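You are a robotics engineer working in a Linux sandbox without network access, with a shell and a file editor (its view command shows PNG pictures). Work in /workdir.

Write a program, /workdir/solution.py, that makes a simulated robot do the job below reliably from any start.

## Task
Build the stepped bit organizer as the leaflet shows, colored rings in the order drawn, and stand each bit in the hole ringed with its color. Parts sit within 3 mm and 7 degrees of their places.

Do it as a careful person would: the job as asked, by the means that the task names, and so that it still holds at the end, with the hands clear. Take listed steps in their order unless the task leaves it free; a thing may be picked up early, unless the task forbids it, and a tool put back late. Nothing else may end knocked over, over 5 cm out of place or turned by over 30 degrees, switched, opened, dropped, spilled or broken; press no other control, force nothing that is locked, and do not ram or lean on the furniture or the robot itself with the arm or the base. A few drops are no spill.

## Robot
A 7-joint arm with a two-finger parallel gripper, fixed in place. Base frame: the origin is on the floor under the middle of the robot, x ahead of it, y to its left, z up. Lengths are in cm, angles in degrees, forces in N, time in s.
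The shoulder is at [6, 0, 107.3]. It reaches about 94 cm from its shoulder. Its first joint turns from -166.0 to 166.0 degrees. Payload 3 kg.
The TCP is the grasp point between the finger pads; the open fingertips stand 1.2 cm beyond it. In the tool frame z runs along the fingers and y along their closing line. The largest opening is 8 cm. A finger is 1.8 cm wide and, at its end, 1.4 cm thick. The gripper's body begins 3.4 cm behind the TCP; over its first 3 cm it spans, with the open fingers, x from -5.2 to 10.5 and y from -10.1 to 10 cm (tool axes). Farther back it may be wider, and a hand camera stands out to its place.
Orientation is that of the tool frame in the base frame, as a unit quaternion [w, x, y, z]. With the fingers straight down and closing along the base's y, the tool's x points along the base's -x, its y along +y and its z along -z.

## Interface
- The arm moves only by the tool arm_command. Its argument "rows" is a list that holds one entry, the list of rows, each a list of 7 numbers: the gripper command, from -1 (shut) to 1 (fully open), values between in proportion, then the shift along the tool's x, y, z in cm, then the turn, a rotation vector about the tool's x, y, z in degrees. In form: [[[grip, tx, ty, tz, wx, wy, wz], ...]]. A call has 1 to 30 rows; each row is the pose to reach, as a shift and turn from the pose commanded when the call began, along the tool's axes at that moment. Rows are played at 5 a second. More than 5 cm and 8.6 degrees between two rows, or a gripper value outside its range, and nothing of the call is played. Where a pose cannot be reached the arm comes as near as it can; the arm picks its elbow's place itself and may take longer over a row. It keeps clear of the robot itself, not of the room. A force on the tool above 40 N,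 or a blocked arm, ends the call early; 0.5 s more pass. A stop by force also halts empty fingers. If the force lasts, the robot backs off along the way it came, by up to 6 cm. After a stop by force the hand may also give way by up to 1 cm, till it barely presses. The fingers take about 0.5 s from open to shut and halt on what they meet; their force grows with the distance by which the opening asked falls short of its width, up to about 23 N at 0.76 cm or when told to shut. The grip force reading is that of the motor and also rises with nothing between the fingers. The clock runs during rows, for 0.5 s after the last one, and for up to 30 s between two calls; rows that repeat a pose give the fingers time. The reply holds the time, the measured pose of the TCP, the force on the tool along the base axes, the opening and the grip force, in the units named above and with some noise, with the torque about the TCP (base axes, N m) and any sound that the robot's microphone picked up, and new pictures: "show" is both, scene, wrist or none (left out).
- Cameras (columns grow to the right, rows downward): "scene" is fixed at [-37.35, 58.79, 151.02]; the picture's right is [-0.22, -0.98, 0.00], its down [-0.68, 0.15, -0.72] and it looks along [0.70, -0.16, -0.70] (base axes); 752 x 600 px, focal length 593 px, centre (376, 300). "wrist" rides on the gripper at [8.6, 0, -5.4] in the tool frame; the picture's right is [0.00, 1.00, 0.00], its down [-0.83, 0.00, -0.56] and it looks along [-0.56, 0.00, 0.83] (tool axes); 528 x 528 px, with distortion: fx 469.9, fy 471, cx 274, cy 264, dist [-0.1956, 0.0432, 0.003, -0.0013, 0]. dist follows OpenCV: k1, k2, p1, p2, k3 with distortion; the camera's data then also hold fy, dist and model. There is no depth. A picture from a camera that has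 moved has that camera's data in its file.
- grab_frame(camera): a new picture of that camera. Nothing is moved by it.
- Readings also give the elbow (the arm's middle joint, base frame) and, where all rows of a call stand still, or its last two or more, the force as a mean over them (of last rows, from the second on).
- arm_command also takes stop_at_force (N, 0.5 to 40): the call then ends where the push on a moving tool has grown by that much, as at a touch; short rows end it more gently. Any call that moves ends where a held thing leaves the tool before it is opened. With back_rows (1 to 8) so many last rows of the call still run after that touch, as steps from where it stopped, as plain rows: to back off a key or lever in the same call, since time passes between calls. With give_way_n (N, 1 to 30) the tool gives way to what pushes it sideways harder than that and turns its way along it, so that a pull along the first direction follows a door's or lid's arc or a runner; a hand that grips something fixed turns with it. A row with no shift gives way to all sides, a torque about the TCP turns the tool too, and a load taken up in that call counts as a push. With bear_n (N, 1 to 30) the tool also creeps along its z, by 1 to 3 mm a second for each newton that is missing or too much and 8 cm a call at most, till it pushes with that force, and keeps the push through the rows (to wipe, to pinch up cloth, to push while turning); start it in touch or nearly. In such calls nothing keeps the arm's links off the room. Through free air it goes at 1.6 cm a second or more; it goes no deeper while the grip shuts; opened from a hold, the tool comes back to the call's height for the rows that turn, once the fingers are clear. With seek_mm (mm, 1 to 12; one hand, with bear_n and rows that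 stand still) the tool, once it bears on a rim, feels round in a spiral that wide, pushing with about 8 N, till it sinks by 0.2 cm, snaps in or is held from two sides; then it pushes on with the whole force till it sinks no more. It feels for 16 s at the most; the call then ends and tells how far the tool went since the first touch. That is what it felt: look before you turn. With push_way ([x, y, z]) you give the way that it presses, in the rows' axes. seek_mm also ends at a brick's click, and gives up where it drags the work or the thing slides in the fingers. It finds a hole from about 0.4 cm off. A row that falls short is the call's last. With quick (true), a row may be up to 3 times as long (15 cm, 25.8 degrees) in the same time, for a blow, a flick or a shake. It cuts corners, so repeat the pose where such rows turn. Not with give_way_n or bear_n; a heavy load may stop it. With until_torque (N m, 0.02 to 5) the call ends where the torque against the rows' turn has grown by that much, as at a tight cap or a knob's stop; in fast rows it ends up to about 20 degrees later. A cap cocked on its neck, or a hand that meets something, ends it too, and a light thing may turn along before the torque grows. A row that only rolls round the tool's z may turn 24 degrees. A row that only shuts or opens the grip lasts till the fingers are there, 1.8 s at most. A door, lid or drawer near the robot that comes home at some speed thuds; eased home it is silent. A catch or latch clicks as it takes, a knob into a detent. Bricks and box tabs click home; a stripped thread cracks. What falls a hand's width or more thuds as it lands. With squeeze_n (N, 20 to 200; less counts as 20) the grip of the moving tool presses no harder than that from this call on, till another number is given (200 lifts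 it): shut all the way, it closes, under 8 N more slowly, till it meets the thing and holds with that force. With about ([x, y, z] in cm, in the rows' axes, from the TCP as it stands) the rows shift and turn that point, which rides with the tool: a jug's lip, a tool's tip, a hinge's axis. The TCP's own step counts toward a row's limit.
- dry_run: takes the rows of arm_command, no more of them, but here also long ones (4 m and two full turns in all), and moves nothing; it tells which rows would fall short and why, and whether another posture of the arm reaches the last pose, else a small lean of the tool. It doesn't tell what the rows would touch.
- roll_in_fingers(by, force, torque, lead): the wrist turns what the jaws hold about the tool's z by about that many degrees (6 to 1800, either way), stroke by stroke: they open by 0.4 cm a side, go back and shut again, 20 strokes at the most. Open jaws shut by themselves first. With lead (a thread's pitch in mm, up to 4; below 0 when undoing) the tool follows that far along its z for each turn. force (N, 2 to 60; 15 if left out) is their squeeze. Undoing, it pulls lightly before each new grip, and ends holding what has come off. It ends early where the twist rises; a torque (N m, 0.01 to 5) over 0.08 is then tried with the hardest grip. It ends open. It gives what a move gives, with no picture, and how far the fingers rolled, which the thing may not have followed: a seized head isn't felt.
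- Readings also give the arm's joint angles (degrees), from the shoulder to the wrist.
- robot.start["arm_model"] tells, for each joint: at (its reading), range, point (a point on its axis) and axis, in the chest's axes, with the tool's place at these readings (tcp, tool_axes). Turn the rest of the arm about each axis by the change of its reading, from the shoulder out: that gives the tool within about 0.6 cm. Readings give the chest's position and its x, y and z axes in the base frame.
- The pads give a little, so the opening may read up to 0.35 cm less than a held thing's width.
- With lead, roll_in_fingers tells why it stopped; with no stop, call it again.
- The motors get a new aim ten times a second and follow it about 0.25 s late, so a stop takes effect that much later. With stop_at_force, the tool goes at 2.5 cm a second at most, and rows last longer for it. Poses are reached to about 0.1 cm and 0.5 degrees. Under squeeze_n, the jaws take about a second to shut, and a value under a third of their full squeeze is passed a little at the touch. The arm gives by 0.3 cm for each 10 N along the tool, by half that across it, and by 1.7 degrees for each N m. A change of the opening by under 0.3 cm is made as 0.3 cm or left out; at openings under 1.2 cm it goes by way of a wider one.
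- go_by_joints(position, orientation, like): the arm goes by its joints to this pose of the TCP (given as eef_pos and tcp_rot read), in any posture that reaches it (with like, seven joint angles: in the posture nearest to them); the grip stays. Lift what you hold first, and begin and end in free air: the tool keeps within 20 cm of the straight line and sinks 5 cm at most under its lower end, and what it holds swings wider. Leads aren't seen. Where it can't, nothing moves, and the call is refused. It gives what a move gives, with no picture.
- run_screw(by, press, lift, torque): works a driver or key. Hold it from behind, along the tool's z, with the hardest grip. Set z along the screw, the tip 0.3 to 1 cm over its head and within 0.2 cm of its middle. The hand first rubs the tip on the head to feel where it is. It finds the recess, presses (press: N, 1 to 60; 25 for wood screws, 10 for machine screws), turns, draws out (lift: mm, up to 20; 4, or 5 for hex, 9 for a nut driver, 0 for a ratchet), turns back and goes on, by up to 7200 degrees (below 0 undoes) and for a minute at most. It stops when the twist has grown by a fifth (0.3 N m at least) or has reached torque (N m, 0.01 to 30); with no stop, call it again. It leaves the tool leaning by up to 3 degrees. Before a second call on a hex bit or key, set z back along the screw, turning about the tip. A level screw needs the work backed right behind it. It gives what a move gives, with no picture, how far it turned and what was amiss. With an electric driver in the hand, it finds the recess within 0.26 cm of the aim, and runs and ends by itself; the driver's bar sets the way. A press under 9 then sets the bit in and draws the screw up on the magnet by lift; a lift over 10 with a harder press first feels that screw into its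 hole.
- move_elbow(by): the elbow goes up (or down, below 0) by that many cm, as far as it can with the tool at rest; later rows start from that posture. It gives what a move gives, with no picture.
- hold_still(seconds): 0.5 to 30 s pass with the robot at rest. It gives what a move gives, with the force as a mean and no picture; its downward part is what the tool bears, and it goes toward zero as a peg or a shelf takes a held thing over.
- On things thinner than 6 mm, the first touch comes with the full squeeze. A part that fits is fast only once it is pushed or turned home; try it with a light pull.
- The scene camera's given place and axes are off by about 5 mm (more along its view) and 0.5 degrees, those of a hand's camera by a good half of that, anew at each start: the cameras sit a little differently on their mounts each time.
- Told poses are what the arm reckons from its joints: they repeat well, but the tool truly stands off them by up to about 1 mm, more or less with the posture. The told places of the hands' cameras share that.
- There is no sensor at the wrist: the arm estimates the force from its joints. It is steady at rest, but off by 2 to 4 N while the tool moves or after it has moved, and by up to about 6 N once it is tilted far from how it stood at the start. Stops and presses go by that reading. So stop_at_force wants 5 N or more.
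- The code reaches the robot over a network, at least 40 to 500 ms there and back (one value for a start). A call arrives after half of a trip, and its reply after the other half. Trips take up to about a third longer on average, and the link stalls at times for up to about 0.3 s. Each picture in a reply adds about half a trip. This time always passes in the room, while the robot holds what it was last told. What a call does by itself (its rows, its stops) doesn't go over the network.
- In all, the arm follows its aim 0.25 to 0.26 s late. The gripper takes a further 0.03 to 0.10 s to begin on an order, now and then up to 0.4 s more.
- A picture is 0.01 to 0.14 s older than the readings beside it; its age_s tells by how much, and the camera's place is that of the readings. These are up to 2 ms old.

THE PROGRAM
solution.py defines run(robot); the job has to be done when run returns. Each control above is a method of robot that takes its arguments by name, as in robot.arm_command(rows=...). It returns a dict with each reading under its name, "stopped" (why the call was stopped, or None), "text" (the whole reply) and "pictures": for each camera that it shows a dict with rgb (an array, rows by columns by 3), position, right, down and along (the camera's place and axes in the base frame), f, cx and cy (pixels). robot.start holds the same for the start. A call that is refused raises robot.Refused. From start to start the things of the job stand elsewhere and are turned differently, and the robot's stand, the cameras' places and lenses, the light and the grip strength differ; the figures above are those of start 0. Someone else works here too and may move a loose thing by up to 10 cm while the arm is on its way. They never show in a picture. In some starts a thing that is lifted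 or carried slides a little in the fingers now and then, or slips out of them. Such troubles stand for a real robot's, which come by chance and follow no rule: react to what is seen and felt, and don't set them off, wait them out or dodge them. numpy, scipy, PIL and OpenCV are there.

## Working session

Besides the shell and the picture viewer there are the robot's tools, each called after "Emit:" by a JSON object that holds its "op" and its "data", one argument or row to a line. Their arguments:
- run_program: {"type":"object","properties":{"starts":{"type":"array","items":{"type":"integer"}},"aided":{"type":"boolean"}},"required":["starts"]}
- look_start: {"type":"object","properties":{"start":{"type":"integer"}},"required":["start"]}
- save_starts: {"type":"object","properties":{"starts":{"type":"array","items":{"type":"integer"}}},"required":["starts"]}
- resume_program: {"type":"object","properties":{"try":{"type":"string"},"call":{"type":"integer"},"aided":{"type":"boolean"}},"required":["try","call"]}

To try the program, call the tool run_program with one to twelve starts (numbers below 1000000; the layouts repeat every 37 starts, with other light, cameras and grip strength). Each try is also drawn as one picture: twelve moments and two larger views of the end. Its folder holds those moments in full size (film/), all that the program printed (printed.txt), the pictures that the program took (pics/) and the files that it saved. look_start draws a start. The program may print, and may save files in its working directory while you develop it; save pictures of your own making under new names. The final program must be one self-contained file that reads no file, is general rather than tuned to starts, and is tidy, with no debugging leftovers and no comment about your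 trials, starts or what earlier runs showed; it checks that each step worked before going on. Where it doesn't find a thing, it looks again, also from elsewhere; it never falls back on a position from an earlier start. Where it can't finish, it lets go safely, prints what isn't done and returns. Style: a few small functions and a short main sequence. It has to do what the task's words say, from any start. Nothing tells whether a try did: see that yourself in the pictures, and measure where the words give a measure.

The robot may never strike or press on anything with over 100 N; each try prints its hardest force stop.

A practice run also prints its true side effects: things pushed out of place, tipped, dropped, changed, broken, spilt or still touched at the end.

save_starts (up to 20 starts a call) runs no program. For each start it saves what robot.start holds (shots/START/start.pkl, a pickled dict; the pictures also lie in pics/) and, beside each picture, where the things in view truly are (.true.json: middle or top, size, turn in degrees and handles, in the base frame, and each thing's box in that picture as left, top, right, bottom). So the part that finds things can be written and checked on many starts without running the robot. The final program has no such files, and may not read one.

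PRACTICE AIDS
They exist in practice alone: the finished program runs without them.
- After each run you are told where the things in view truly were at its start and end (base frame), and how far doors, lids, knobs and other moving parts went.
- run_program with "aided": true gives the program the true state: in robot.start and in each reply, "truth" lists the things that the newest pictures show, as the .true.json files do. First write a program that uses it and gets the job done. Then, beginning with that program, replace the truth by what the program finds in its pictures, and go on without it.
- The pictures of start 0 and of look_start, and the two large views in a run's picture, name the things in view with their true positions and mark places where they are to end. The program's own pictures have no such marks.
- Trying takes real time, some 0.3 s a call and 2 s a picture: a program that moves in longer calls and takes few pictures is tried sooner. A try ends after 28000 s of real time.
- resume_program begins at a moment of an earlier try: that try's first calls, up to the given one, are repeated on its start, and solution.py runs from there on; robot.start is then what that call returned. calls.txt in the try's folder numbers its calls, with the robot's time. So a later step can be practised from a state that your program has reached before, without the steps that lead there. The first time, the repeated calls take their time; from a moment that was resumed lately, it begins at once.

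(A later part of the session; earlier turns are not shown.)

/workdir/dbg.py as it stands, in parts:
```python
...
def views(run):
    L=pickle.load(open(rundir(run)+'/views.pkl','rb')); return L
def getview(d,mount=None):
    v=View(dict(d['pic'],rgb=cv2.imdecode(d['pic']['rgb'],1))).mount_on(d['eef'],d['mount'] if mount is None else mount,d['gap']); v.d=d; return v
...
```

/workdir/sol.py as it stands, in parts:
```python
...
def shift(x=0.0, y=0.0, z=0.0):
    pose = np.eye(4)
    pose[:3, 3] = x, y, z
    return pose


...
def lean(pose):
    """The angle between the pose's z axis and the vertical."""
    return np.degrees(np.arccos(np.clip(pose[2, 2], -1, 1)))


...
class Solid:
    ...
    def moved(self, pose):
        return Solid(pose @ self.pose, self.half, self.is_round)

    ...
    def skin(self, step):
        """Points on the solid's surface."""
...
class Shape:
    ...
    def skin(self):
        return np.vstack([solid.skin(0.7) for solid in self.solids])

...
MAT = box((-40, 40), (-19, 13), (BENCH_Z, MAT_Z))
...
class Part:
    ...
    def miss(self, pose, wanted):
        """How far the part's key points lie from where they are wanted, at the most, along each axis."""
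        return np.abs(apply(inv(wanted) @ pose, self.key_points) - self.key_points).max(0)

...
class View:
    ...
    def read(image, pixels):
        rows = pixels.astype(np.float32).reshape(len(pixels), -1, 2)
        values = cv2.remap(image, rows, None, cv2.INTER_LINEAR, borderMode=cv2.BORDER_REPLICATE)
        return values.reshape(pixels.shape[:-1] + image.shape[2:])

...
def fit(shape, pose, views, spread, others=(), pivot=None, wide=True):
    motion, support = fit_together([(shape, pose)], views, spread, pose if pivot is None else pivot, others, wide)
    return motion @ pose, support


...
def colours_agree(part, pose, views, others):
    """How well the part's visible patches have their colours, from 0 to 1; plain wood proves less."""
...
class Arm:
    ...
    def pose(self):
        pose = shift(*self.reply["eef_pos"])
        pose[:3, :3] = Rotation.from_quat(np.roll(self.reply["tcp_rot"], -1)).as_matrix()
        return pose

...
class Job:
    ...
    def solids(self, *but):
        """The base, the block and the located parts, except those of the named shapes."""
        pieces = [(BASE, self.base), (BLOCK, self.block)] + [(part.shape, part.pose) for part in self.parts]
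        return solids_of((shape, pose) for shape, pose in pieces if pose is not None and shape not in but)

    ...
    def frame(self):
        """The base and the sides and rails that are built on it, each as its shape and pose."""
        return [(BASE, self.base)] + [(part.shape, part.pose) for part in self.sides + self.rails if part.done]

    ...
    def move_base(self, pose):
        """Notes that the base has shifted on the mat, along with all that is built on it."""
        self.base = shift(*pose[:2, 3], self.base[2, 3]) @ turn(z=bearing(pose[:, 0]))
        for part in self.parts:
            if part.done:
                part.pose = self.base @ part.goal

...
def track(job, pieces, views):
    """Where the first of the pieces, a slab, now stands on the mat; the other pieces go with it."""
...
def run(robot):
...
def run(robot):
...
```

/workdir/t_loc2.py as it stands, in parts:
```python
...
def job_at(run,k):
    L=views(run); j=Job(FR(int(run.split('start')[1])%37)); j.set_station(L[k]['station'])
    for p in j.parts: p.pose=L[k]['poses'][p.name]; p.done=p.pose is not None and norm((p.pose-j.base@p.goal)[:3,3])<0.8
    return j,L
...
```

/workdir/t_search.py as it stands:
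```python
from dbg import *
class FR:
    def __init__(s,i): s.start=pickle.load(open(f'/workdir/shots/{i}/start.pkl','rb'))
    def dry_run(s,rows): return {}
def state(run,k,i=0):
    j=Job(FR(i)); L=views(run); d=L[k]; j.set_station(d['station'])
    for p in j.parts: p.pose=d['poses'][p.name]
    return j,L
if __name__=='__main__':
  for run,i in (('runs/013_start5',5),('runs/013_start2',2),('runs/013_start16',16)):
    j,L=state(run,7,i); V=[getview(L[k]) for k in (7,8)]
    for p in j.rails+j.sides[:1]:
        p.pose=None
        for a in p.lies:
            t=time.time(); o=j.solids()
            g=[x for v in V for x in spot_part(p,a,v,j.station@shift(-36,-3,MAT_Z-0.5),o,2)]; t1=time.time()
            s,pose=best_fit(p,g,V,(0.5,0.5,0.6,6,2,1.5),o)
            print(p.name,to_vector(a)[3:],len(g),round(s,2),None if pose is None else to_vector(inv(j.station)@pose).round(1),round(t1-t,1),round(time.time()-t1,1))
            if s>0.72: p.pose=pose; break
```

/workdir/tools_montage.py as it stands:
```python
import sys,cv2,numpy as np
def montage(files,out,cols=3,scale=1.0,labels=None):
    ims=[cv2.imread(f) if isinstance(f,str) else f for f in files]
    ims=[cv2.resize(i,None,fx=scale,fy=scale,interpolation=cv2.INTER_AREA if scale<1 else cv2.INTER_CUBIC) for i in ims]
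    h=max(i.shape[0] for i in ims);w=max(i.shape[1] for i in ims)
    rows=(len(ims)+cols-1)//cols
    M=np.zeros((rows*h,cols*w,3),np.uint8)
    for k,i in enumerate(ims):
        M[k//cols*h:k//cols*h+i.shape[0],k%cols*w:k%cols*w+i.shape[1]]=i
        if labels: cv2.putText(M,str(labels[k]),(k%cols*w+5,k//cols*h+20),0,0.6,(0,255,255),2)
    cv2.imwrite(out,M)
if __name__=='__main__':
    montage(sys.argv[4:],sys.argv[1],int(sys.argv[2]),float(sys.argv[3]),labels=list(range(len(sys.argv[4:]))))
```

Emit:
{"op": "run_program", "data": {
  "starts": [111,112,113,114,115,116,117,118,119,120,121,122]
}}

```text
start 111: the program ran to its end; ended at 602 s after 340 calls; force stops 0; side effects: none; picture: runs/029_start111/film.png
truly, at the start (base frame, cm): stepped side middle [30.5, 59.5, 78.6], turned -45.0 degrees; stepped side middle [56.6, 33.3, 78.6], turned -45.0 degrees; pink cone stone middle [66.5, 26.9, 78.7], turned -45.0 degrees; green barrel stone middle [62.2, 15.6, 78.5], turned -45.0 degrees; orange bullet stone middle [66.8, 34.3, 78.7], turned -45.0 degrees; blue wheel stone middle [55.2, 22.7, 78.1], turned -45.0 degrees; grey cup stone middle [66.1, 19.5, 78.3], turned -45.0 degrees; five hole rail middle [18.2, 69.2, 76.5], turned 45.0 degrees; brown coarse drum middle [70.4, 30.8, 78.4], turned -45.0 degrees; black fine drum middle [59.0, 26.6, 78.3], turned -45.0 degrees; red flap sander middle [70.0, 23.4, 78.1], turned -45.0 degrees; purple abrasive buff middle [58.7, 19.1, 78.2], turned -45.0 degrees; four hole rail middle [9.5, 74.7, 75.0], turned 42.0 degrees; white felt bob middle [62.9, 30.4, 78.3], turned -45.0 degrees; yellow cotton mop middle [73.9, 27.3, 78.2], turned -45.0 degrees; teal rubber point middle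 [62.6, 23.0, 78.8], turned -45.0 degrees
truly, at the end (base frame, cm): stepped side middle [37.3, 56.9, 80.4], turned -45.0 degrees; stepped side middle [54.1, 40.1, 80.4], turned -45.0 degrees; pink cone stone middle [36.2, 51.4, 81.8], turned -46.0 degrees; green barrel stone middle [39.4, 48.3, 81.6], turned -45.0 degrees; orange bullet stone middle [42.5, 45.2, 81.8], turned -36.0 degrees; blue wheel stone middle [45.6, 42.1, 81.1], turned -45.0 degrees; grey cup stone middle [48.6, 38.9, 81.4], turned -45.0 degrees; five hole rail middle [42.5, 45.2, 79.6], turned -45.0 degrees; brown coarse drum middle [40.2, 54.1, 83.9], turned -45.0 degrees; black fine drum middle [43.9, 50.4, 83.8], turned -45.0 degrees; red flap sander middle [47.5, 46.7, 83.6], turned -45.0 degrees; purple abrasive buff middle [51.2, 43.0, 83.7], turned -46.0 degrees; four hole rail middle [45.7, 48.5, 82.0], turned -45.0 degrees; white felt bob middle [44.4, 56.3, 86.1], turned -45.0 degrees; yellow cotton mop middle [49.0, 51.7, 86.0], turned -45.0 degrees; teal rubber point middle [53.5, 47.3, 86.7], turned -45.0 degrees
The organizer is built and filled.

start 112: the program ran to its end; ended at 542 s after 334 calls; force stops 0; side effects: none; picture: runs/029_start112/film.png
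truly, at the start (base frame, cm): stepped side middle [41.1, 55.9, 78.6], turned -45.0 degrees; stepped side middle [67.2, 29.8, 78.6], turned -45.0 degrees; pink cone stone middle [77.1, 23.4, 78.7], turned -45.0 degrees; green barrel stone middle [72.8, 12.1, 78.5], turned -45.0 degrees; orange bullet stone middle [77.4, 30.8, 78.7], turned -45.0 degrees; blue wheel stone middle [65.8, 19.1, 78.1], turned -45.0 degrees; grey cup stone middle [76.7, 16.0, 78.3], turned -45.0 degrees; five hole rail middle [32.6, 64.4, 76.5], turned 45.0 degrees; brown coarse drum middle [81.0, 27.3, 78.4], turned -45.0 degrees; black fine drum middle [69.7, 23.0, 78.3], turned -45.0 degrees; red flap sander middle [80.6, 19.8, 78.1], turned -45.0 degrees; purple abrasive buff middle [69.3, 15.6, 78.2], turned -45.0 degrees; four hole rail middle [27.7, 76.7, 76.1], turned -169.0 degrees; white felt bob middle [73.5, 26.9, 78.3], turned -45.0 degrees; yellow cotton mop middle [84.5, 23.7, 78.2], turned -45.0 degrees; teal rubber point middle [73.2, 19.5, 78.8], turned -45.0 degrees
truly, at the end (base frame, cm): stepped side middle [47.9, 53.4, 80.4], turned -45.0 degrees; stepped side middle [64.7, 36.6, 80.4], turned -45.0 degrees; pink cone stone middle [46.9, 48.0, 81.8], turned -45.0 degrees; green barrel stone middle [49.9, 44.9, 81.6], turned -46.0 degrees; orange bullet stone middle [53.0, 41.8, 81.8], turned -45.0 degrees; blue wheel stone middle [56.2, 38.6, 81.1], turned -45.0 degrees; grey cup stone middle [59.2, 35.5, 81.4], turned -45.0 degrees; five hole rail middle [53.0, 41.8, 79.6], turned -45.0 degrees; brown coarse drum middle [50.8, 50.5, 83.9], turned -45.0 degrees; black fine drum middle [54.5, 46.9, 83.8], turned -45.0 degrees; red flap sander middle [58.2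, 43.2, 83.6], turned -45.0 degrees; purple abrasive buff middle [61.8, 39.5, 83.7], turned -46.0 degrees; four hole rail middle [56.3, 45.0, 82.0], turned -45.0 degrees; white felt bob middle [55.0, 52.8, 86.1], turned -45.0 degrees; yellow cotton mop middle [59.6, 48.2, 86.0], turned -30.0 degrees; teal rubber point middle [64.1, 43.7, 86.7], turned -45.0 degrees
The organizer is built and filled.

start 113: the program ran to its end; ended at 676 s after 334 calls; force stops 0; side effects: none; picture: runs/029_start113/film.png
truly, at the start (base frame, cm): stepped side middle [37.5, 52.4, 78.6], turned -45.0 degrees; stepped side middle [63.7, 26.2, 78.6], turned -45.0 degrees; pink cone stone middle [73.5, 19.8, 78.7], turned -45.0 degrees; green barrel stone middle [69.3, 8.5, 78.5], turned -45.0 degrees; orange bullet stone middle [73.9, 27.3, 78.7], turned -45.0 degrees; blue wheel stone middle [62.2, 15.6, 78.1], turned -45.0 degrees; grey cup stone middle [73.2, 12.4, 78.3], turned -45.0 degrees; five hole rail middle [29.1, 60.9, 76.5], turned 45.0 degrees; brown coarse drum middle [77.4, 23.7, 78.4], turned -45.0 degrees; black fine drum middle [66.1, 19.5, 78.3], turned -45.0 degrees; red flap sander middle [77.1, 16.3, 78.1], turned -45.0 degrees; purple abrasive buff middle [65.8, 12.1, 78.2], turned -45.0 degrees; four hole rail middle [20.3, 73.4, 76.0], turned -89.0 degrees; white felt bob middle [70.0, 23.4, 78.3], turned -45.0 degrees; yellow cotton mop middle [81.0, 20.2, 78.2], turned -45.0 degrees; teal rubber point middle [69.6, 15.9, 78.8], turned -45.0 degrees
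truly, at the end (base frame, cm): stepped side middle [44.3, 49.8, 80.4], turned -45.0 degrees; stepped side middle [61.2, 33.1, 80.4], turned -45.0 degrees; pink cone stone middle [43.2, 44.4, 81.8], turned -45.0 degrees; green barrel stone middle [46.4, 41.3, 81.6], turned -45.0 degrees; orange bullet stone middle [49.5, 38.2, 81.8], turned -45.0 degrees; blue wheel stone middle [52.6, 35.1, 81.1], turned -45.0 degrees; grey cup stone middle [55.7, 32.0, 81.4], turned -45.0 degrees; five hole rail middle [49.5, 38.2, 79.6], turned -45.0 degrees; brown coarse drum middle [47.2, 47.0, 83.9], turned -45.0 degrees; black fine drum middle [50.9, 43.3, 83.8], turned -45.0 degrees; red flap sander middle [54.6, 39.6, 83.6], turned -45.0 degrees; purple abrasive buff middle [58.3, 35.9, 83.7], turned -45.0 degrees; four hole rail middle [52.8, 41.5, 82.0], turned -45.0 degrees; white felt bob middle [51.6, 49.2, 86.1], turned -45.0 degrees; yellow cotton mop middle [56.0, 44.7, 86.0], turned -45.0 degrees; teal rubber point middle [60.6, 40.2, 86.7], turned -45.0 degrees
The organizer is built and filled.

start 114: the program ran to its end; ended at 749 s after 385 calls; force stops 0; side effects: none; picture: runs/029_start114/film.png
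truly, at the start (base frame, cm): stepped side middle [44.6, 59.5, 78.6], turned -45.0 degrees; stepped side middle [70.8, 33.3, 78.6], turned -45.0 degrees; pink cone stone middle [80.6, 26.9, 78.7], turned -45.0 degrees; green barrel stone middle [76.4, 15.6, 78.5], turned -45.0 degrees; orange bullet stone middle [81.0, 34.3, 78.7], turned -45.0 degrees; blue wheel stone middle [69.3, 22.7, 78.1], turned -45.0 degrees; grey cup stone middle [80.3, 19.5, 78.3], turned -45.0 degrees; five hole rail middle [27.6, 79.6, 75.0], turned -149.0 degrees; brown coarse drum middle [84.5, 30.8, 78.4], turned -45.0 degrees; black fine drum middle [73.2, 26.6, 78.3], turned -45.0 degrees; red flap sander middle [84.2, 23.4, 78.1], turned -45.0 degrees; purple abrasive buff middle [72.8, 19.1, 78.2], turned -45.0 degrees; four hole rail middle [31.7, 72.4, 76.5], turned 45.0 degrees; white felt bob middle [77.1, 30.4, 78.3], turned -45.0 degrees; yellow cotton mop middle [88.0, 27.3, 78.2], turned -45.0 degrees; teal rubber point middle [76.7, 23.0, 78.8], turned -45.0 degrees
truly, at the end (base frame, cm): stepped side middle [51.6, 57.0, 80.4], turned -45.0 degrees; stepped side middle [68.4, 40.2, 80.4], turned -45.0 degrees; pink cone stone middle [50.5, 51.6, 81.8], turned -45.0 degrees; green barrel stone middle [53.6, 48.5, 81.6], turned -45.0 degrees; orange bullet stone middle [56.7, 45.3, 81.8], turned -45.0 degrees; blue wheel stone middle [59.8, 42.3, 81.1], turned -45.0 degrees; grey cup stone middle [62.9, 39.2, 81.4], turned -45.0 degrees; five hole rail middle [56.7, 45.4, 79.6], turned -45.0 degrees; brown coarse drum middle [54.5, 54.2, 83.9], turned -30.0 degrees; black fine drum middle [58.1, 50.5, 83.8], turned -45.0 degrees; red flap sander middle [61.8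, 46.8, 83.6], turned -31.0 degrees; purple abrasive buff middle [65.5, 43.1, 83.7], turned -45.0 degrees; four hole rail middle [60.0, 48.6, 82.0], turned -45.0 degrees; white felt bob middle [58.6, 56.4, 86.1], turned -45.0 degrees; yellow cotton mop middle [63.2, 51.8, 86.0], turned -105.0 degrees; teal rubber point middle [67.8, 47.3, 86.7], turned -48.0 degrees
install four hole rail: stopped in row 6: the held thing left the tool; the commanded pose is now the measured one
The organizer is built and filled.

start 115: the program ran to its end; ended at 709 s after 346 calls; force stops 0; side effects: none; picture: runs/029_start115/film.png
truly, at the start (base frame, cm): stepped side middle [34.0, 63.0, 78.6], turned -45.0 degrees; stepped side middle [60.2, 36.8, 78.6], turned -45.0 degrees; pink cone stone middle [70.0, 30.5, 78.7], turned -45.0 degrees; green barrel stone middle [65.8, 19.1, 78.5], turned -45.0 degrees; orange bullet stone middle [70.3, 37.9, 78.7], turned -45.0 degrees; blue wheel stone middle [58.7, 26.2, 78.1], turned -45.0 degrees; grey cup stone middle [69.6, 23.0, 78.3], turned -45.0 degrees; five hole rail middle [28.0, 73.0, 76.5], turned 43.0 degrees; brown coarse drum middle [73.9, 34.3, 78.4], turned -45.0 degrees; black fine drum middle [62.6, 30.1, 78.3], turned -45.0 degrees; red flap sander middle [73.5, 26.9, 78.1], turned -45.0 degrees; purple abrasive buff middle [62.2, 22.7, 78.2], turned -45.0 degrees; four hole rail middle [27.8, 82.0, 76.5], turned -134.0 degrees; white felt bob middle [66.5, 34.0, 78.3], turned -45.0 degrees; yellow cotton mop middle [77.4, 30.8, 78.2], turned -45.0 degrees; teal rubber point middle [66.1, 26.6, 78.8], turned -45.0 degrees
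truly, at the end (base frame, cm): stepped side middle [40.9, 60.5, 80.4], turned -45.0 degrees; stepped side middle [57.7, 43.7, 80.4], turned -45.0 degrees; pink cone stone middle [39.9, 55.0, 81.8], turned -45.0 degrees; green barrel stone middle [43.0, 51.8, 81.6], turned -45.0 degrees; orange bullet stone middle [46.1, 48.8, 81.8], turned -45.0 degrees; blue wheel stone middle [49.1, 45.7, 81.1], turned -45.0 degrees; grey cup stone middle [52.2, 42.6, 81.4], turned -45.0 degrees; five hole rail middle [46.1, 48.8, 79.6], turned -45.0 degrees; brown coarse drum middle [43.8, 57.5, 83.9], turned -45.0 degrees; black fine drum middle [47.5, 53.9, 83.8], turned -45.0 degrees; red flap sander middle [51.1, 50.2, 83.6], turned -46.0 degrees; purple abrasive buff middle [54.8, 46.5, 83.7], turned -45.0 degrees; four hole rail middle [49.3, 52.0, 82.0], turned -45.0 degrees; white felt bob middle [48.0, 59.8, 86.1], turned -45.0 degrees; yellow cotton mop middle [52.6, 55.3, 86.0], turned -46.0 degrees; teal rubber point middle [57.1, 50.8, 86.7], turned -45.0 degrees
The organizer is built and filled.

start 116: the program ran to its end; ended at 619 s after 348 calls; force stops 0; side effects: none; picture: runs/029_start116/film.png
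truly, at the start (base frame, cm): stepped side middle [68.6, 10.5, 78.6], turned -90.0 degrees; stepped side middle [68.6, -26.5, 78.6], turned -90.0 degrees; pink cone stone middle [71.0, -37.9, 78.7], turned -90.0 degrees; green barrel stone middle [60.0, -42.9, 78.5], turned -90.0 degrees; orange bullet stone middle [76.5, -32.9, 78.7], turned -90.0 degrees; blue wheel stone middle [60.1, -32.9, 78.1], turned -90.0 degrees; grey cup stone middle [65.6, -42.9, 78.3], turned -90.0 degrees; five hole rail middle [68.6, 22.5, 76.5], turned 0.0 degrees; brown coarse drum middle [76.5, -37.9, 78.4], turned -90.0 degrees; black fine drum middle [65.5, -32.9, 78.3], turned -90.0 degrees; red flap sander middle [71.1, -42.9, 78.1], turned -90.0 degrees; purple abrasive buff middle [60.1, -37.9, 78.2], turned -90.0 degrees; four hole rail middle [73.7, 33.8, 75.7], turned -180.0 degrees; white felt bob middle [71.0, -32.9, 78.3], turned -90.0 degrees; yellow cotton mop middle [76.6, -42.9, 78.2], turned -90.0 degrees; teal rubber point middle [65.5, -37.9, 78.8], turned -90.0 degrees
truly, at the end (base frame, cm): stepped side middle [71.6, 4.0, 80.4], turned -90.0 degrees; stepped side middle [71.7, -19.8, 80.4], turned -90.0 degrees; pink cone stone middle [67.1, 0.9, 81.8], turned -90.0 degrees; green barrel stone middle [67.1, -3.5, 81.6], turned -91.0 degrees; orange bullet stone middle [67.0, -7.8, 81.8], turned -90.0 degrees; blue wheel stone middle [67.0, -12.3, 81.1], turned -95.0 degrees; grey cup stone middle [67.1, -16.7, 81.4], turned -91.0 degrees; five hole rail middle [67.1, -7.9, 79.6], turned -90.0 degrees; brown coarse drum middle [71.6, -0.2, 83.9], turned -90.0 degrees; black fine drum middle [71.6, -5.4, 83.8], turned -90.0 degrees; red flap sander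 middle [71.6, -10.5, 83.6], turned -89.0 degrees; purple abrasive buff middle [71.6, -15.7, 83.7], turned -90.0 degrees; four hole rail middle [71.6, -7.9, 82.0], turned -90.0 degrees; white felt bob middle [76.2, -1.5, 86.1], turned -109.0 degrees; yellow cotton mop middle [76.3, -8.0, 86.0], turned -90.0 degrees; teal rubber point middle [76.3, -14.3, 86.7], turned -90.0 degrees
The organizer is built and filled.

start 117: the program ran to its end; ended at 590 s after 348 calls; force stops 0; side effects: none; picture: runs/029_start117/film.png
truly, at the start (base frame, cm): stepped side middle [44.6, 45.3, 78.6], turned -45.0 degrees; stepped side middle [70.8, 19.2, 78.6], turned -45.0 degrees; pink cone stone middle [80.6, 12.8, 78.7], turned -45.0 degrees; green barrel stone middle [76.4, 1.5, 78.5], turned -45.0 degrees; orange bullet stone middle [81.0, 20.2, 78.7], turned -45.0 degrees; blue wheel stone middle [69.3, 8.5, 78.1], turned -45.0 degrees; grey cup stone middle [80.3, 5.3, 78.3], turned -45.0 degrees; five hole rail middle [36.1, 53.8, 76.5], turned 45.0 degrees; brown coarse drum middle [84.5, 16.7, 78.4], turned -45.0 degrees; black fine drum middle [73.2, 12.4, 78.3], turned -45.0 degrees; red flap sander middle [84.2, 9.2, 78.1], turned -45.0 degrees; purple abrasive buff middle [72.8, 5.0, 78.2], turned -45.0 degrees; four hole rail middle [23.1, 61.9, 75.0], turned 42.0 degrees; white felt bob middle [77.1, 16.3, 78.3], turned -45.0 degrees; yellow cotton mop middle [88.0, 13.1, 78.2], turned -45.0 degrees; teal rubber point middle [76.7, 8.9, 78.8], turned -45.0 degrees
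truly, at the end (base frame, cm): stepped side middle [51.6, 42.9, 80.4], turned -45.0 degrees; stepped side middle [68.3, 26.0, 80.4], turned -45.0 degrees; pink cone stone middle [50.4, 37.4, 81.8], turned -45.0 degrees; green barrel stone middle [53.5, 34.3, 81.6], turned -46.0 degrees; orange bullet stone middle [56.7, 31.2, 81.8], turned -45.0 degrees; blue wheel stone middle [59.8, 28.1, 81.1], turned -45.0 degrees; grey cup stone middle [62.8, 24.9, 81.4], turned -45.0 degrees; five hole rail middle [56.7, 31.2, 79.6], turned -45.0 degrees; brown coarse drum middle [54.4, 39.9, 83.9], turned -45.0 degrees; black fine drum middle [58.1, 36.2, 83.8], turned -45.0 degrees; red flap sander middle [61.7, 32.5, 83.6], turned -45.0 degrees; purple abrasive buff middle [65.4, 28.9, 83.7], turned -45.0 degrees; four hole rail middle [59.9, 34.4, 82.0], turned -45.0 degrees; white felt bob middle [58.7, 42.2, 86.1], turned -45.0 degrees; yellow cotton mop middle [63.2, 37.7, 86.0], turned -30.0 degrees; teal rubber point middle [67.7, 33.0, 86.7], turned -45.0 degrees
The organizer is built and filled.

start 118: the program ran to its end; ended at 648 s after 366 calls; force stops 0; side effects: none; picture: runs/029_start118/film.png
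truly, at the start (base frame, cm): stepped side middle [41.1, 48.9, 78.6], turned -45.0 degrees; stepped side middle [67.2, 22.7, 78.6], turned -45.0 degrees; pink cone stone middle [77.1, 16.3, 78.7], turned -45.0 degrees; green barrel stone middle [72.8, 5.0, 78.5], turned -45.0 degrees; orange bullet stone middle [77.4, 23.7, 78.7], turned -45.0 degrees; blue wheel stone middle [65.8, 12.1, 78.1], turned -45.0 degrees; grey cup stone middle [76.7, 8.9, 78.3], turned -45.0 degrees; five hole rail middle [32.6, 57.3, 76.5], turned 45.0 degrees; brown coarse drum middle [81.0, 20.2, 78.4], turned -45.0 degrees; black fine drum middle [69.6, 16.0, 78.3], turned -45.0 degrees; red flap sander middle [80.6, 12.8, 78.1], turned -45.0 degrees; purple abrasive buff middle [69.3, 8.5, 78.2], turned -45.0 degrees; four hole rail middle [25.4, 69.2, 75.7], turned -145.0 degrees; white felt bob middle [73.5, 19.8, 78.3], turned -45.0 degrees; yellow cotton mop middle [84.5, 16.7, 78.2], turned -45.0 degrees; teal rubber point middle [73.2, 12.4, 78.8], turned -45.0 degrees
truly, at the end (base frame, cm): stepped side middle [47.9, 46.3, 80.4], turned -45.0 degrees; stepped side middle [64.7, 29.5, 80.4], turned -45.0 degrees; pink cone stone middle [46.8, 40.9, 81.8], turned -45.0 degrees; green barrel stone middle [49.9, 37.8, 81.6], turned -47.0 degrees; orange bullet stone middle [53.0, 34.6, 81.8], turned -46.0 degrees; blue wheel stone middle [56.1, 31.5, 81.1], turned -45.0 degrees; grey cup stone middle [59.2, 28.3, 81.4], turned -45.0 degrees; five hole rail middle [53.0, 34.6, 79.6], turned -45.0 degrees; brown coarse drum middle [50.8, 43.3, 83.9], turned -45.0 degrees; black fine drum middle [54.5, 39.7, 83.8], turned -45.0 degrees; red flap sander middle [58.1,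 36.1, 83.6], turned -46.0 degrees; purple abrasive buff middle [61.8, 32.4, 83.7], turned -45.0 degrees; four hole rail middle [56.3, 37.9, 82.0], turned -45.0 degrees; white felt bob middle [55.0, 45.6, 86.1], turned -45.0 degrees; yellow cotton mop middle [59.5, 41.1, 86.0], turned -57.0 degrees; teal rubber point middle [64.0, 36.6, 86.7], turned -45.0 degrees
install five hole rail: it is not where it was
The organizer is built and filled.

start 119: the program ran to its end; ended at 628 s after 375 calls; force stops 0; side effects: none; picture: runs/029_start119/film.png
truly, at the start (base frame, cm): stepped side middle [34.0, 55.9, 78.6], turned -45.0 degrees; stepped side middle [60.2, 29.8, 78.6], turned -45.0 degrees; pink cone stone middle [70.0, 23.4, 78.7], turned -45.0 degrees; green barrel stone middle [65.8, 12.1, 78.5], turned -45.0 degrees; orange bullet stone middle [70.4, 30.8, 78.7], turned -45.0 degrees; blue wheel stone middle [58.7, 19.1, 78.1], turned -45.0 degrees; grey cup stone middle [69.7, 16.0, 78.3], turned -45.0 degrees; five hole rail middle [28.1, 72.3, 76.5], turned 45.0 degrees; brown coarse drum middle [73.9, 27.3, 78.4], turned -45.0 degrees; black fine drum middle [62.6, 23.0, 78.3], turned -45.0 degrees; red flap sander middle [73.5, 19.8, 78.1], turned -45.0 degrees; purple abrasive buff middle [62.2, 15.6, 78.2], turned -45.0 degrees; four hole rail middle [16.6, 72.6, 75.0], turned -134.0 degrees; white felt bob middle [66.5, 26.9, 78.3], turned -45.0 degrees; yellow cotton mop middle [77.4, 23.7, 78.2], turned -45.0 degrees; teal rubber point middle [66.1, 19.5, 78.8], turned -45.0 degrees
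truly, at the end (base frame, cm): stepped side middle [40.7, 53.4, 80.4], turned -45.0 degrees; stepped side middle [57.6, 36.6, 80.4], turned -45.0 degrees; pink cone stone middle [39.7, 47.9, 81.8], turned -45.0 degrees; green barrel stone middle [42.8, 44.8, 81.6], turned -45.0 degrees; orange bullet stone middle [45.9, 41.7, 81.8], turned -45.0 degrees; blue wheel stone middle [49.1, 38.5, 81.1], turned -45.0 degrees; grey cup stone middle [52.1, 35.5, 81.4], turned -45.0 degrees; five hole rail middle [45.9, 41.7, 79.6], turned -45.0 degrees; brown coarse drum middle [43.7, 50.5, 83.9], turned -45.0 degrees; black fine drum middle [47.4, 46.8, 83.8], turned -45.0 degrees; red flap sander middle [51.1, 43.1, 83.6], turned -45.0 degrees; purple abrasive buff middle [54.8, 39.5, 83.7], turned -45.0 degrees; four hole rail middle [49.2, 45.0, 82.0], turned -45.0 degrees; white felt bob middle [47.8, 52.8, 86.1], turned -45.0 degrees; yellow cotton mop middle [52.4, 48.2, 86.0], turned -45.0 degrees; teal rubber point middle [57.0, 43.7, 86.7], turned -45.0 degrees
install four hole rail: it is not where it was
install five hole rail: no grip reaches it
install five hole rail: no grip reaches it
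make_room five hole rail: no bit can be moved out of its way
Not done: five hole rail, pink bit, green bit, orange bit, blue bit, grey bit

start 120: the program ran to its end; ended at 604 s after 354 calls; force stops 0; side effects: none; picture: runs/029_start120/film.png
truly, at the start (base frame, cm): stepped side middle [41.1, 63.0, 78.6], turned -45.0 degrees; stepped side middle [67.2, 36.8, 78.6], turned -45.0 degrees; pink cone stone middle [77.1, 30.5, 78.7], turned -45.0 degrees; green barrel stone middle [72.8, 19.1, 78.5], turned -45.0 degrees; orange bullet stone middle [77.4, 37.9, 78.7], turned -45.0 degrees; blue wheel stone middle [65.8, 26.2, 78.1], turned -45.0 degrees; grey cup stone middle [76.7, 23.0, 78.3], turned -45.0 degrees; five hole rail middle [32.6, 71.5, 76.5], turned 45.0 degrees; brown coarse drum middle [81.0, 34.3, 78.4], turned -45.0 degrees; black fine drum middle [69.6, 30.1, 78.3], turned -45.0 degrees; red flap sander middle [80.6, 26.9, 78.1], turned -45.0 degrees; purple abrasive buff middle [69.3, 22.7, 78.2], turned -45.0 degrees; four hole rail middle [22.7, 84.4, 76.0], turned -37.0 degrees; white felt bob middle [73.5, 34.0, 78.3], turned -45.0 degrees; yellow cotton mop middle [84.5, 30.8, 78.2], turned -45.0 degrees; teal rubber point middle [73.2, 26.6, 78.8], turned -45.0 degrees
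truly, at the end (base frame, cm): stepped side middle [47.9, 60.5, 80.4], turned -45.0 degrees; stepped side middle [64.7, 43.7, 80.4], turned -45.0 degrees; pink cone stone middle [46.9, 55.0, 81.8], turned -45.0 degrees; green barrel stone middle [49.9, 51.9, 81.6], turned -45.0 degrees; orange bullet stone middle [53.1, 48.8, 81.8], turned -35.0 degrees; blue wheel stone middle [56.1, 45.7, 81.1], turned -45.0 degrees; grey cup stone middle [59.1, 42.6, 81.4], turned -45.0 degrees; five hole rail middle [53.0, 48.8, 79.6], turned -45.0 degrees; brown coarse drum middle [50.8, 57.6, 83.9], turned -45.0 degrees; black fine drum middle [54.5, 53.9, 83.8], turned -45.0 degrees; red flap sander middle [58.1, 50.3, 83.6], turned -45.0 degrees; purple abrasive buff middle [61.7, 46.5, 83.7], turned -45.0 degrees; four hole rail middle [56.3, 52.1, 82.0], turned -45.0 degrees; white felt bob middle [55.0, 59.8, 86.1], turned -60.0 degrees; yellow cotton mop middle [59.5, 55.3, 86.0], turned -32.0 degrees; teal rubber point middle [64.1, 50.8, 86.7], turned -45.0 degrees
The organizer is built and filled.

start 121: the program ran to its end; ended at 679 s after 362 calls; force stops 0; side effects: none; picture: runs/029_start121/film.png
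truly, at the start (base frame, cm): stepped side middle [44.6, 59.5, 78.6], turned -45.0 degrees; stepped side middle [70.8, 33.3, 78.6], turned -45.0 degrees; pink cone stone middle [80.6, 26.9, 78.7], turned -45.0 degrees; green barrel stone middle [76.4, 15.6, 78.5], turned -45.0 degrees; orange bullet stone middle [81.0, 34.3, 78.7], turned -45.0 degrees; blue wheel stone middle [69.3, 22.7, 78.1], turned -45.0 degrees; grey cup stone middle [80.3, 19.5, 78.3], turned -45.0 degrees; five hole rail middle [36.1, 68.0, 76.5], turned 45.0 degrees; brown coarse drum middle [84.5, 30.8, 78.4], turned -45.0 degrees; black fine drum middle [73.2, 26.6, 78.3], turned -45.0 degrees; red flap sander middle [84.2, 23.4, 78.1], turned -45.0 degrees; purple abrasive buff middle [72.8, 19.1, 78.2], turned -45.0 degrees; four hole rail middle [24.5, 75.2, 76.1], turned 86.0 degrees; white felt bob middle [77.1, 30.4, 78.3], turned -45.0 degrees; yellow cotton mop middle [88.0, 27.3, 78.2], turned -45.0 degrees; teal rubber point middle [76.7, 23.0, 78.8], turned -45.0 degrees
truly, at the end (base frame, cm): stepped side middle [51.6, 57.0, 80.4], turned -45.0 degrees; stepped side middle [68.3, 40.1, 80.4], turned -45.0 degrees; pink cone stone middle [50.5, 51.4, 81.8], turned -45.0 degrees; green barrel stone middle [53.6, 48.3, 81.6], turned -45.0 degrees; orange bullet stone middle [56.6, 45.3, 81.8], turned -45.0 degrees; blue wheel stone middle [59.7, 42.2, 81.1], turned -45.0 degrees; grey cup stone middle [62.8, 39.0, 81.4], turned -45.0 degrees; five hole rail middle [56.6, 45.3, 79.6], turned -45.0 degrees; brown coarse drum middle [54.4, 54.0, 83.9], turned -31.0 degrees; black fine drum middle [58.1, 50.3, 83.8], turned -45.0 degrees; red flap sander middle [61.8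, 46.7, 83.6], turned -30.0 degrees; purple abrasive buff middle [65.4, 43.0, 83.7], turned -45.0 degrees; four hole rail middle [59.9, 48.5, 82.0], turned -45.0 degrees; white felt bob middle [58.7, 56.3, 86.1], turned -46.0 degrees; yellow cotton mop middle [63.2, 51.7, 86.0], turned -106.0 degrees; teal rubber point middle [67.7, 47.1, 86.7], turned -45.0 degrees
The organizer is built and filled.

start 122: the program ran to its end; ended at 676 s after 376 calls; force stops 0; side effects: none; picture: runs/029_start122/film.png
truly, at the start (base frame, cm): stepped side middle [44.6, 59.5, 78.6], turned -45.0 degrees; stepped side middle [70.8, 33.3, 78.6], turned -45.0 degrees; pink cone stone middle [80.6, 26.9, 78.7], turned -45.0 degrees; green barrel stone middle [76.4, 15.6, 78.5], turned -45.0 degrees; orange bullet stone middle [81.0, 34.3, 78.7], turned -45.0 degrees; blue wheel stone middle [69.3, 22.7, 78.1], turned -45.0 degrees; grey cup stone middle [80.3, 19.5, 78.3], turned -45.0 degrees; five hole rail middle [36.1, 68.0, 76.5], turned 45.0 degrees; brown coarse drum middle [84.5, 30.8, 78.4], turned -45.0 degrees; black fine drum middle [73.2, 26.6, 78.3], turned -45.0 degrees; red flap sander middle [84.2, 23.4, 78.1], turned -45.0 degrees; purple abrasive buff middle [72.8, 19.1, 78.2], turned -45.0 degrees; four hole rail middle [27.3, 72.1, 76.5], turned -121.0 degrees; white felt bob middle [77.1, 30.4, 78.3], turned -45.0 degrees; yellow cotton mop middle [88.0, 27.3, 78.2], turned -45.0 degrees; teal rubber point middle [76.7, 23.0, 78.8], turned -45.0 degrees
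truly, at the end (base frame, cm): stepped side middle [51.5, 57.0, 80.4], turned -45.0 degrees; stepped side middle [68.3, 40.2, 80.4], turned -45.0 degrees; pink cone stone middle [50.4, 51.5, 81.8], turned -45.0 degrees; green barrel stone middle [53.5, 48.4, 81.6], turned -45.0 degrees; orange bullet stone middle [56.6, 45.3, 81.8], turned -45.0 degrees; blue wheel stone middle [59.7, 42.2, 81.1], turned -45.0 degrees; grey cup stone middle [62.8, 39.1, 81.4], turned -45.0 degrees; five hole rail middle [56.7, 45.3, 79.6], turned -45.0 degrees; brown coarse drum middle [54.3, 54.1, 83.9], turned -90.0 degrees; black fine drum middle [58.1, 50.3, 83.8], turned -45.0 degrees; red flap sander middle [61.8, 46.7, 83.6], turned -30.0 degrees; purple abrasive buff middle [65.5, 43.0, 83.7], turned -44.0 degrees; four hole rail middle [59.9, 48.5, 82.0], turned -45.0 degrees; white felt bob middle [58.7, 56.4, 86.1], turned -45.0 degrees; yellow cotton mop middle [63.2, 51.8, 86.0], turned -104.0 degrees; teal rubber point middle [67.7, 47.2, 86.7], turned -45.0 degrees
install brown bit: no grip reaches it
The organizer is built and filled.
```

```bash
cd /workdir && tail -42 runs/029_start119/notes.txt | cut -c1-230; echo; grep -n "SETBACK" -B4 -A8 runs/029_start122/notes.txt | cut -c1-230
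```

```text
573s v101 hold [ 0.02  0.01 -0.06 -0.71  1.01  0.  ] 0.83 1.75
578s v102 hold [-0.   -0.01 -0.   -0.16  0.07  0.  ] 0.74 1.75
578s v102 place [ 0.01  0.02  0.04 -0.    0.   -0.01] 0.88
578s v102 line up [-0.02  0.01  0.03  0.32  0.13 -0.03] [0.02 0.01 0.03]
580s v102 touch [0.02 0.   0.07 0.43 0.02 0.01]
581s v103 hold [ 0.   -0.   -0.    0.    0.26 -0.  ] 0.76 1.75
581s v103 down [-0.01 -0.01  0.07  0.31  0.4  -0.03] [-0.6, 1.8, 2.5]
585s v104 inspect blue bit 0.72 [-0.05 -0.1  -0.    0.24  0.18  0.  ]
585s v104 seated? [ 0.1  -0.05  0.04  0.04  0.34 90.  ]
590s v105 inspect grey bit 0.81 [-0.05 -0.03  0.   -0.04 -0.53 -0.  ]
590s v105 take grey bit [  34.93   -6.01    2.7  -127.    127.06   -0.64] 3.00 0.00 [ 8.78 -4.57  1.6   0.   -0.   90.28] J [ 16  34  -2 103   2  43 -32] sag 0.54
598s v106 hold [ 0.05  0.   -0.05  0.06 -0.65  0.  ] 0.90 1.50
602s v107 hold [-0.    0.01 -0.    0.08  0.03  0.  ] 0.81 1.50
602s v107 place [-0.02 -0.02  0.04  0.    0.   -0.  ] 0.88
602s v107 line up [-0.04 -0.01 -0.04 -0.28  0.19  0.13] [0.04 0.01 0.04]
605s v107 touch [ 0.01  0.01  0.02 -0.24  0.03  0.26]
606s v108 hold [-0.    0.   -0.   -0.   -0.03 -0.  ] 0.64 1.50
606s v108 down [ 0.01  0.01  0.03 -0.27  0.15  0.13] [-0.4, 1.0, 1.4]
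610s v109 inspect grey bit 0.84 [-0.05  0.01 -0.   -0.11  0.12  0.  ]
610s v109 seated? [-0.01 -0.05  0.03 -0.18  0.01 90.  ]
618s v111 track [ 0.   -0.    0.   -0.    0.   -0.12] 0.77
618s v111 inspect left side 0.63 [-0.02  0.   -0.   -0.01  0.   -0.03]
618s v111 inspect right side 0.48 [-0.01  0.01 -0.    0.    0.01 -0.03]
618s v111 inspect five hole rail 0.70 [-0.   -0.01  0.12 12.66 -0.03 -0.01]
618s v111 inspect four hole rail 0.76 [ 0.03  0.01  0.05 -0.1   0.01  0.05]
618s v111 inspect three hole rail 0.85 [ 0.   -0.04  0.06 -0.15 -0.   -0.  ]
618s v111 inspect white bit 0.58 [-0.13  0.05  0.   -0.14 -0.21 -0.  ]
618s v111 inspect yellow bit 0.51 [ 0.01  0.08  0.01 -0.09 -0.05  0.  ]
618s v111 inspect teal bit 0.65 [ 0.01  0.03  0.   -0.12 -0.03 -0.  ]
618s v111 inspect brown bit 0.47 [-0.02  0.06  0.   -0.05 -0.12  0.  ]
618s v111 inspect black bit 0.57 [ 0.03  0.05  0.   -0.09  0.04 -0.  ]
618s v111 inspect red bit 0.56 [ 0.02  0.04  0.   -0.13 -0.01  0.  ]
618s v111 inspect purple bit 0.58 [ 0.03  0.06  0.   -0.15  0.02  0.  ]
618s v111 inspect pink bit 0.51 [-0.02 -0.01  0.   -0.04 -0.    0.  ]
618s v111 inspect green bit 0.55 [-0.03 -0.02  0.   -0.02 -0.04 -0.  ]
618s v111 inspect orange bit 0.38 [-0.02 -0.04  0.    0.02  0.   -0.  ]
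618s v111 inspect blue bit 0.54 [ 0.1  -0.07  0.    0.03  0.1   0.  ]
618s v111 inspect grey bit 0.56 [ 0.01 -0.07  0.    0.08  0.    0.  ]
618s v111 SETBACK install five hole rail no grip reaches it [  5.26  -7.49  29.49 157.72 -80.24   8.34] J [ 38   3   4 114  -4  68 -37] sag 0.14
623s v112 SETBACK install five hole rail no grip reaches it [  5.26  -7.49  29.49 157.72 -80.24   8.34] J [ 38   3   4 114  -4  68 -37] sag 0.14
626s v113 SETBACK make_room five hole rail no bit can be moved out of its way [  5.26  -7.49  29.49 157.72 -80.24   8.34] J [ 38   3   4 114  -4  68 -37] sag 0.14
628s v114 cpu 61.22

119-350s v57 down [ 0.01  0.01  0.07  0.1   0.06 -0.12] [-0.7, 0.5, 2.6]
120-355s v58 inspect teal bit 0.80 [-0.   -0.03  0.    0.85 -0.26  0.  ]
121-355s v58 seated? [ 0.03 -0.    0.05  0.87  0.47 90.  ]
122-359s v59 inspect brown bit 0.86 [ 0.05 -0.    0.   -0.14 -0.02  0.  ]
123:359s v59 SETBACK install brown bit no grip reaches it [ 29.32   3.69   7.98 -83.4  144.34  10.96] J [ 27  62 -10  58   9  46   4] sag 1.64
124-370s v61 inspect black bit 0.89 [-0.01 -0.03 -0.   -0.13 -0.41  0.  ]
125-370s v61 take black bit [  24.97   -6.      2.7  -127.13  127.14   -0.6 ] 2.70 0.00 [-2.59  0.01  4.    0.   -0.   90.07] J [ 24  46  -3  82   3  52 -25] sag 0.85
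126-380s v62 hold [ 0.   -0.04 -0.11  0.13 -0.09  0.  ] 0.93 1.24
127-385s v63 hold [ 0.   -0.    0.   -0.06  0.02  0.  ] 0.81 1.24
128-385s v63 place [-0.02 -0.05  0.07  0.    0.    0.12] 0.91
129-385s v63 line up [ 0.04  0.07 -0.05 -0.1   0.13 -0.29] [0.04 0.07 0.05]
130-388s v63 touch [ 0.03  0.07  1.45 -0.09  0.18 -0.29]
131-396s v64 hold [ 0.   -0.   -0.   -0.1   0.21  0.  ] 0.71 1.24
```

```bash
cd /workdir && cat dbg.py; sed -n 1,60p t_loc2.py
```

```text
import pickle,json,time,sys
import sol
from sol import *
from tools_montage import montage
np.set_printoptions(precision=3,suppress=True,linewidth=200)
def image(v,g=0.65):
    return (255*np.clip(v.light,0,1)**(g/2.2)).astype(np.uint8)[...,::-1].copy()
def draw(v,items,others=(),scale=1,im=None):
    im=image(v) if im is None else im
    if scale!=1: im=cv2.resize(im,None,fx=scale,fy=scale,interpolation=cv2.INTER_CUBIC)
    for k,(shape,pose) in enumerate(items):
        t=Trace((shape,pose),v,lambda view,x: inv(view.pose),np.zeros(1),others)
        for p in t.pixels: cv2.circle(im,tuple(int(round(16*((q+.5)*scale-.5))) for q in p),12,[(0,255,0),(255,255,0),(0,255,255),(255,0,255)][k%4],-1,cv2.LINE_AA,4)
    return im
MOUNT0=CAMERA_MOUNT@from_vector([-0.135,0.19,0.68,-0.13,-0.16,0.08])
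S0=shift(43.55,46.4,77.4)@turn(z=-45)@shift(0,3)
def load(run,mount=MOUNT0):
    out={}
    for n,r,l in pickle.load(open(f'runs/{run}/log.pkl','rb')):
        if 'wrist' in r['pictures']: out[n]=View(r['pictures']['wrist']).mount_on(l['eef_pos'],mount,l['finger_gap'])
    return out
import glob
class FakeRobot:
    def __init__(s): s.start=pickle.load(open('/workdir/shots/0/start.pkl','rb'))
PARTS={p.name:p for p in Job(FakeRobot()).parts}
def rundir(run): return glob.glob(f'/workdir/runs/{run:03d}_*')[0] if isinstance(run,int) else run
def views(run):
    L=pickle.load(open(rundir(run)+'/views.pkl','rb')); return L
def getview(d,mount=None):
    v=View(dict(d['pic'],rgb=cv2.imdecode(d['pic']['rgb'],1))).mount_on(d['eef'],d['mount'] if mount is None else mount,d['gap']); v.d=d; return v
def overlay(L,i,scale=1):
    """view i with the state as it stood at the next picture (so after this one's fit)"""
    v=getview(L[i]); n=L[min(i+1,len(L)-1)]; items=[(PARTS[k].shape,p) for k,p in L[i]['poses'].items() if p is not None]
    held=[]
    if L[i]['held']: held=[(PARTS[L[i]['held']].shape,v.hand@(n['hold'] if n['held']==L[i]['held'] else L[i]['hold']))]
    solids=[s for sh,p in held for s in sh.at(p)]
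    im=draw(v,held,scale=scale); 
    for sh,p in items:
        t=Trace((sh,p),v,lambda view,x: inv(view.pose),np.zeros(1),solids)
        for q in t.pixels: cv2.circle(im,tuple(int(round(16*((a+.5)*scale-.5))) for a in q),10,(255,255,0),-1,cv2.LINE_AA,4)
    return im
if __name__=='__main__':
    L=views(int(sys.argv[1])); idx=[int(a) for a in sys.argv[2:]]
    montage([overlay(L,i) for i in idx],'/workdir/tmp/m.png',min(4,len(idx)),0.8 if len(idx)>3 else 1,labels=idx)
from dbg import *
from t_search import FR
def job_at(run,k):
    L=views(run); j=Job(FR(int(run.split('start')[1])%37)); j.set_station(L[k]['station'])
    for p in j.parts: p.pose=L[k]['poses'][p.name]; p.done=p.pose is not None and norm((p.pose-j.base@p.goal)[:3,3])<0.8
    return j,L
def diagnose(run,k,colour,point=None):
    j,L=job_at(run,k); V=[getview(L[i]) for i in range(k-2,k+1)]; b=[b for b in j.bits if b.colour==colour][0]; b.pose=None; S=j.station
    point=np.mean([v.pose[:3,3]+v.pose[:3,2]*26 for v in V],0)
    print(run,k,colour,'point',apply(inv(S),point).round(1))
    others=j.solids(); out=[]
    for g in guesses(j,b,V,point):
        if not g: continue
        R=sorted([(*confirm(b,x,V,b.wide_spread,others),) for x in g],key=lambda r:-r[0])
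        print('  head',apply(inv(S)@g[0],(0,0,HEAD_MIDDLE)).round(1),[(round(s,2),round(lean(p)),plausible(j,b,p)) for s,p in R[:4]]); out.append(R[0])
    return j,V,b,out
if __name__=='__main__':
    diagnose('runs/027_start63',65,'teal'); diagnose('runs/027_start63',71,'teal')
```

```bash
cd /workdir && cat > t_review.py <<'EOF'
from t_loc2 import *
import sys
from multiprocessing import Pool
def one(run):
    L=views(run); txt=open(run+'/notes.txt').read().splitlines()
    k=[int(l.split()[1][1:]) for l in txt if ' track ' in l][-1]
    j,L=job_at(run,k); V=[getview(L[k-1]),getview(L[k])]
    # base from the poses of done parts
    j.base=j.sides[0].pose@inv(j.sides[0].goal)
    for p in j.parts: p.done=p.pose is not None and norm((p.pose-j.base@p.goal)[:3,3])<0.8
    j.move_base(track(j,j.frame(),V)); out=[]
    for part in j.parts:
        if not part.done: continue
        spread=np.r_[norm(part.pose[:3,:3].T*part.spread[:3],axis=1),part.spread[3:]]
        others=j.solids(part.shape)+[MAT.moved(j.station)]
        piv=part.pose@shift(*part.shape.skin.mean(0))
        pw,sw=fit(part.shape,part.pose,V,spread,others,piv); pn,sn=fit(part.shape,part.pose,V,spread,others,piv,False)
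        cw,cn=colours_agree(part,pw,V,others),colours_agree(part,pn,V,others)
        out.append((run[-12:],part.name,sw*cw,sn*cn,part.miss(pw,part.pose).max(),lean(inv(part.pose)@pw),part.miss(pn,part.pose).max(),lean(inv(part.pose)@pn)))
    return out
if __name__=='__main__':
    runs=sorted(glob.glob('runs/029_*')+glob.glob('runs/026_*'))
    R=sum(Pool(6).map(one,runs),[])
    print(len(R))
    for r in R:
        if r[4]>0.17 or r[5]>2 or r[6]>0.17 or r[7]>2 or min(r[2],r[3])<0.36: print(r[0],r[1],np.round(r[2:],2))
EOF
nproc; time python t_review.py
```

```text
2
357
/026_start35 orange bit [0.38 0.36 0.06 0.03 0.05 0.03]
/026_start45 purple bit [0.63 0.27 0.16 0.3  0.1  0.06]
/026_start46 orange bit [0.31 0.33 0.08 0.04 0.08 0.04]
/026_start58 purple bit [0.51 0.23 0.16 0.29 0.03 0.11]
029_start114 orange bit [0.39 0.35 0.07 0.03 0.06 0.02]
029_start121 five hole rail [ 0.68  0.87  0.48 13.27  0.07  0.44]
real	1m2.713s
user	2m1.361s
sys	0m1.531s
```

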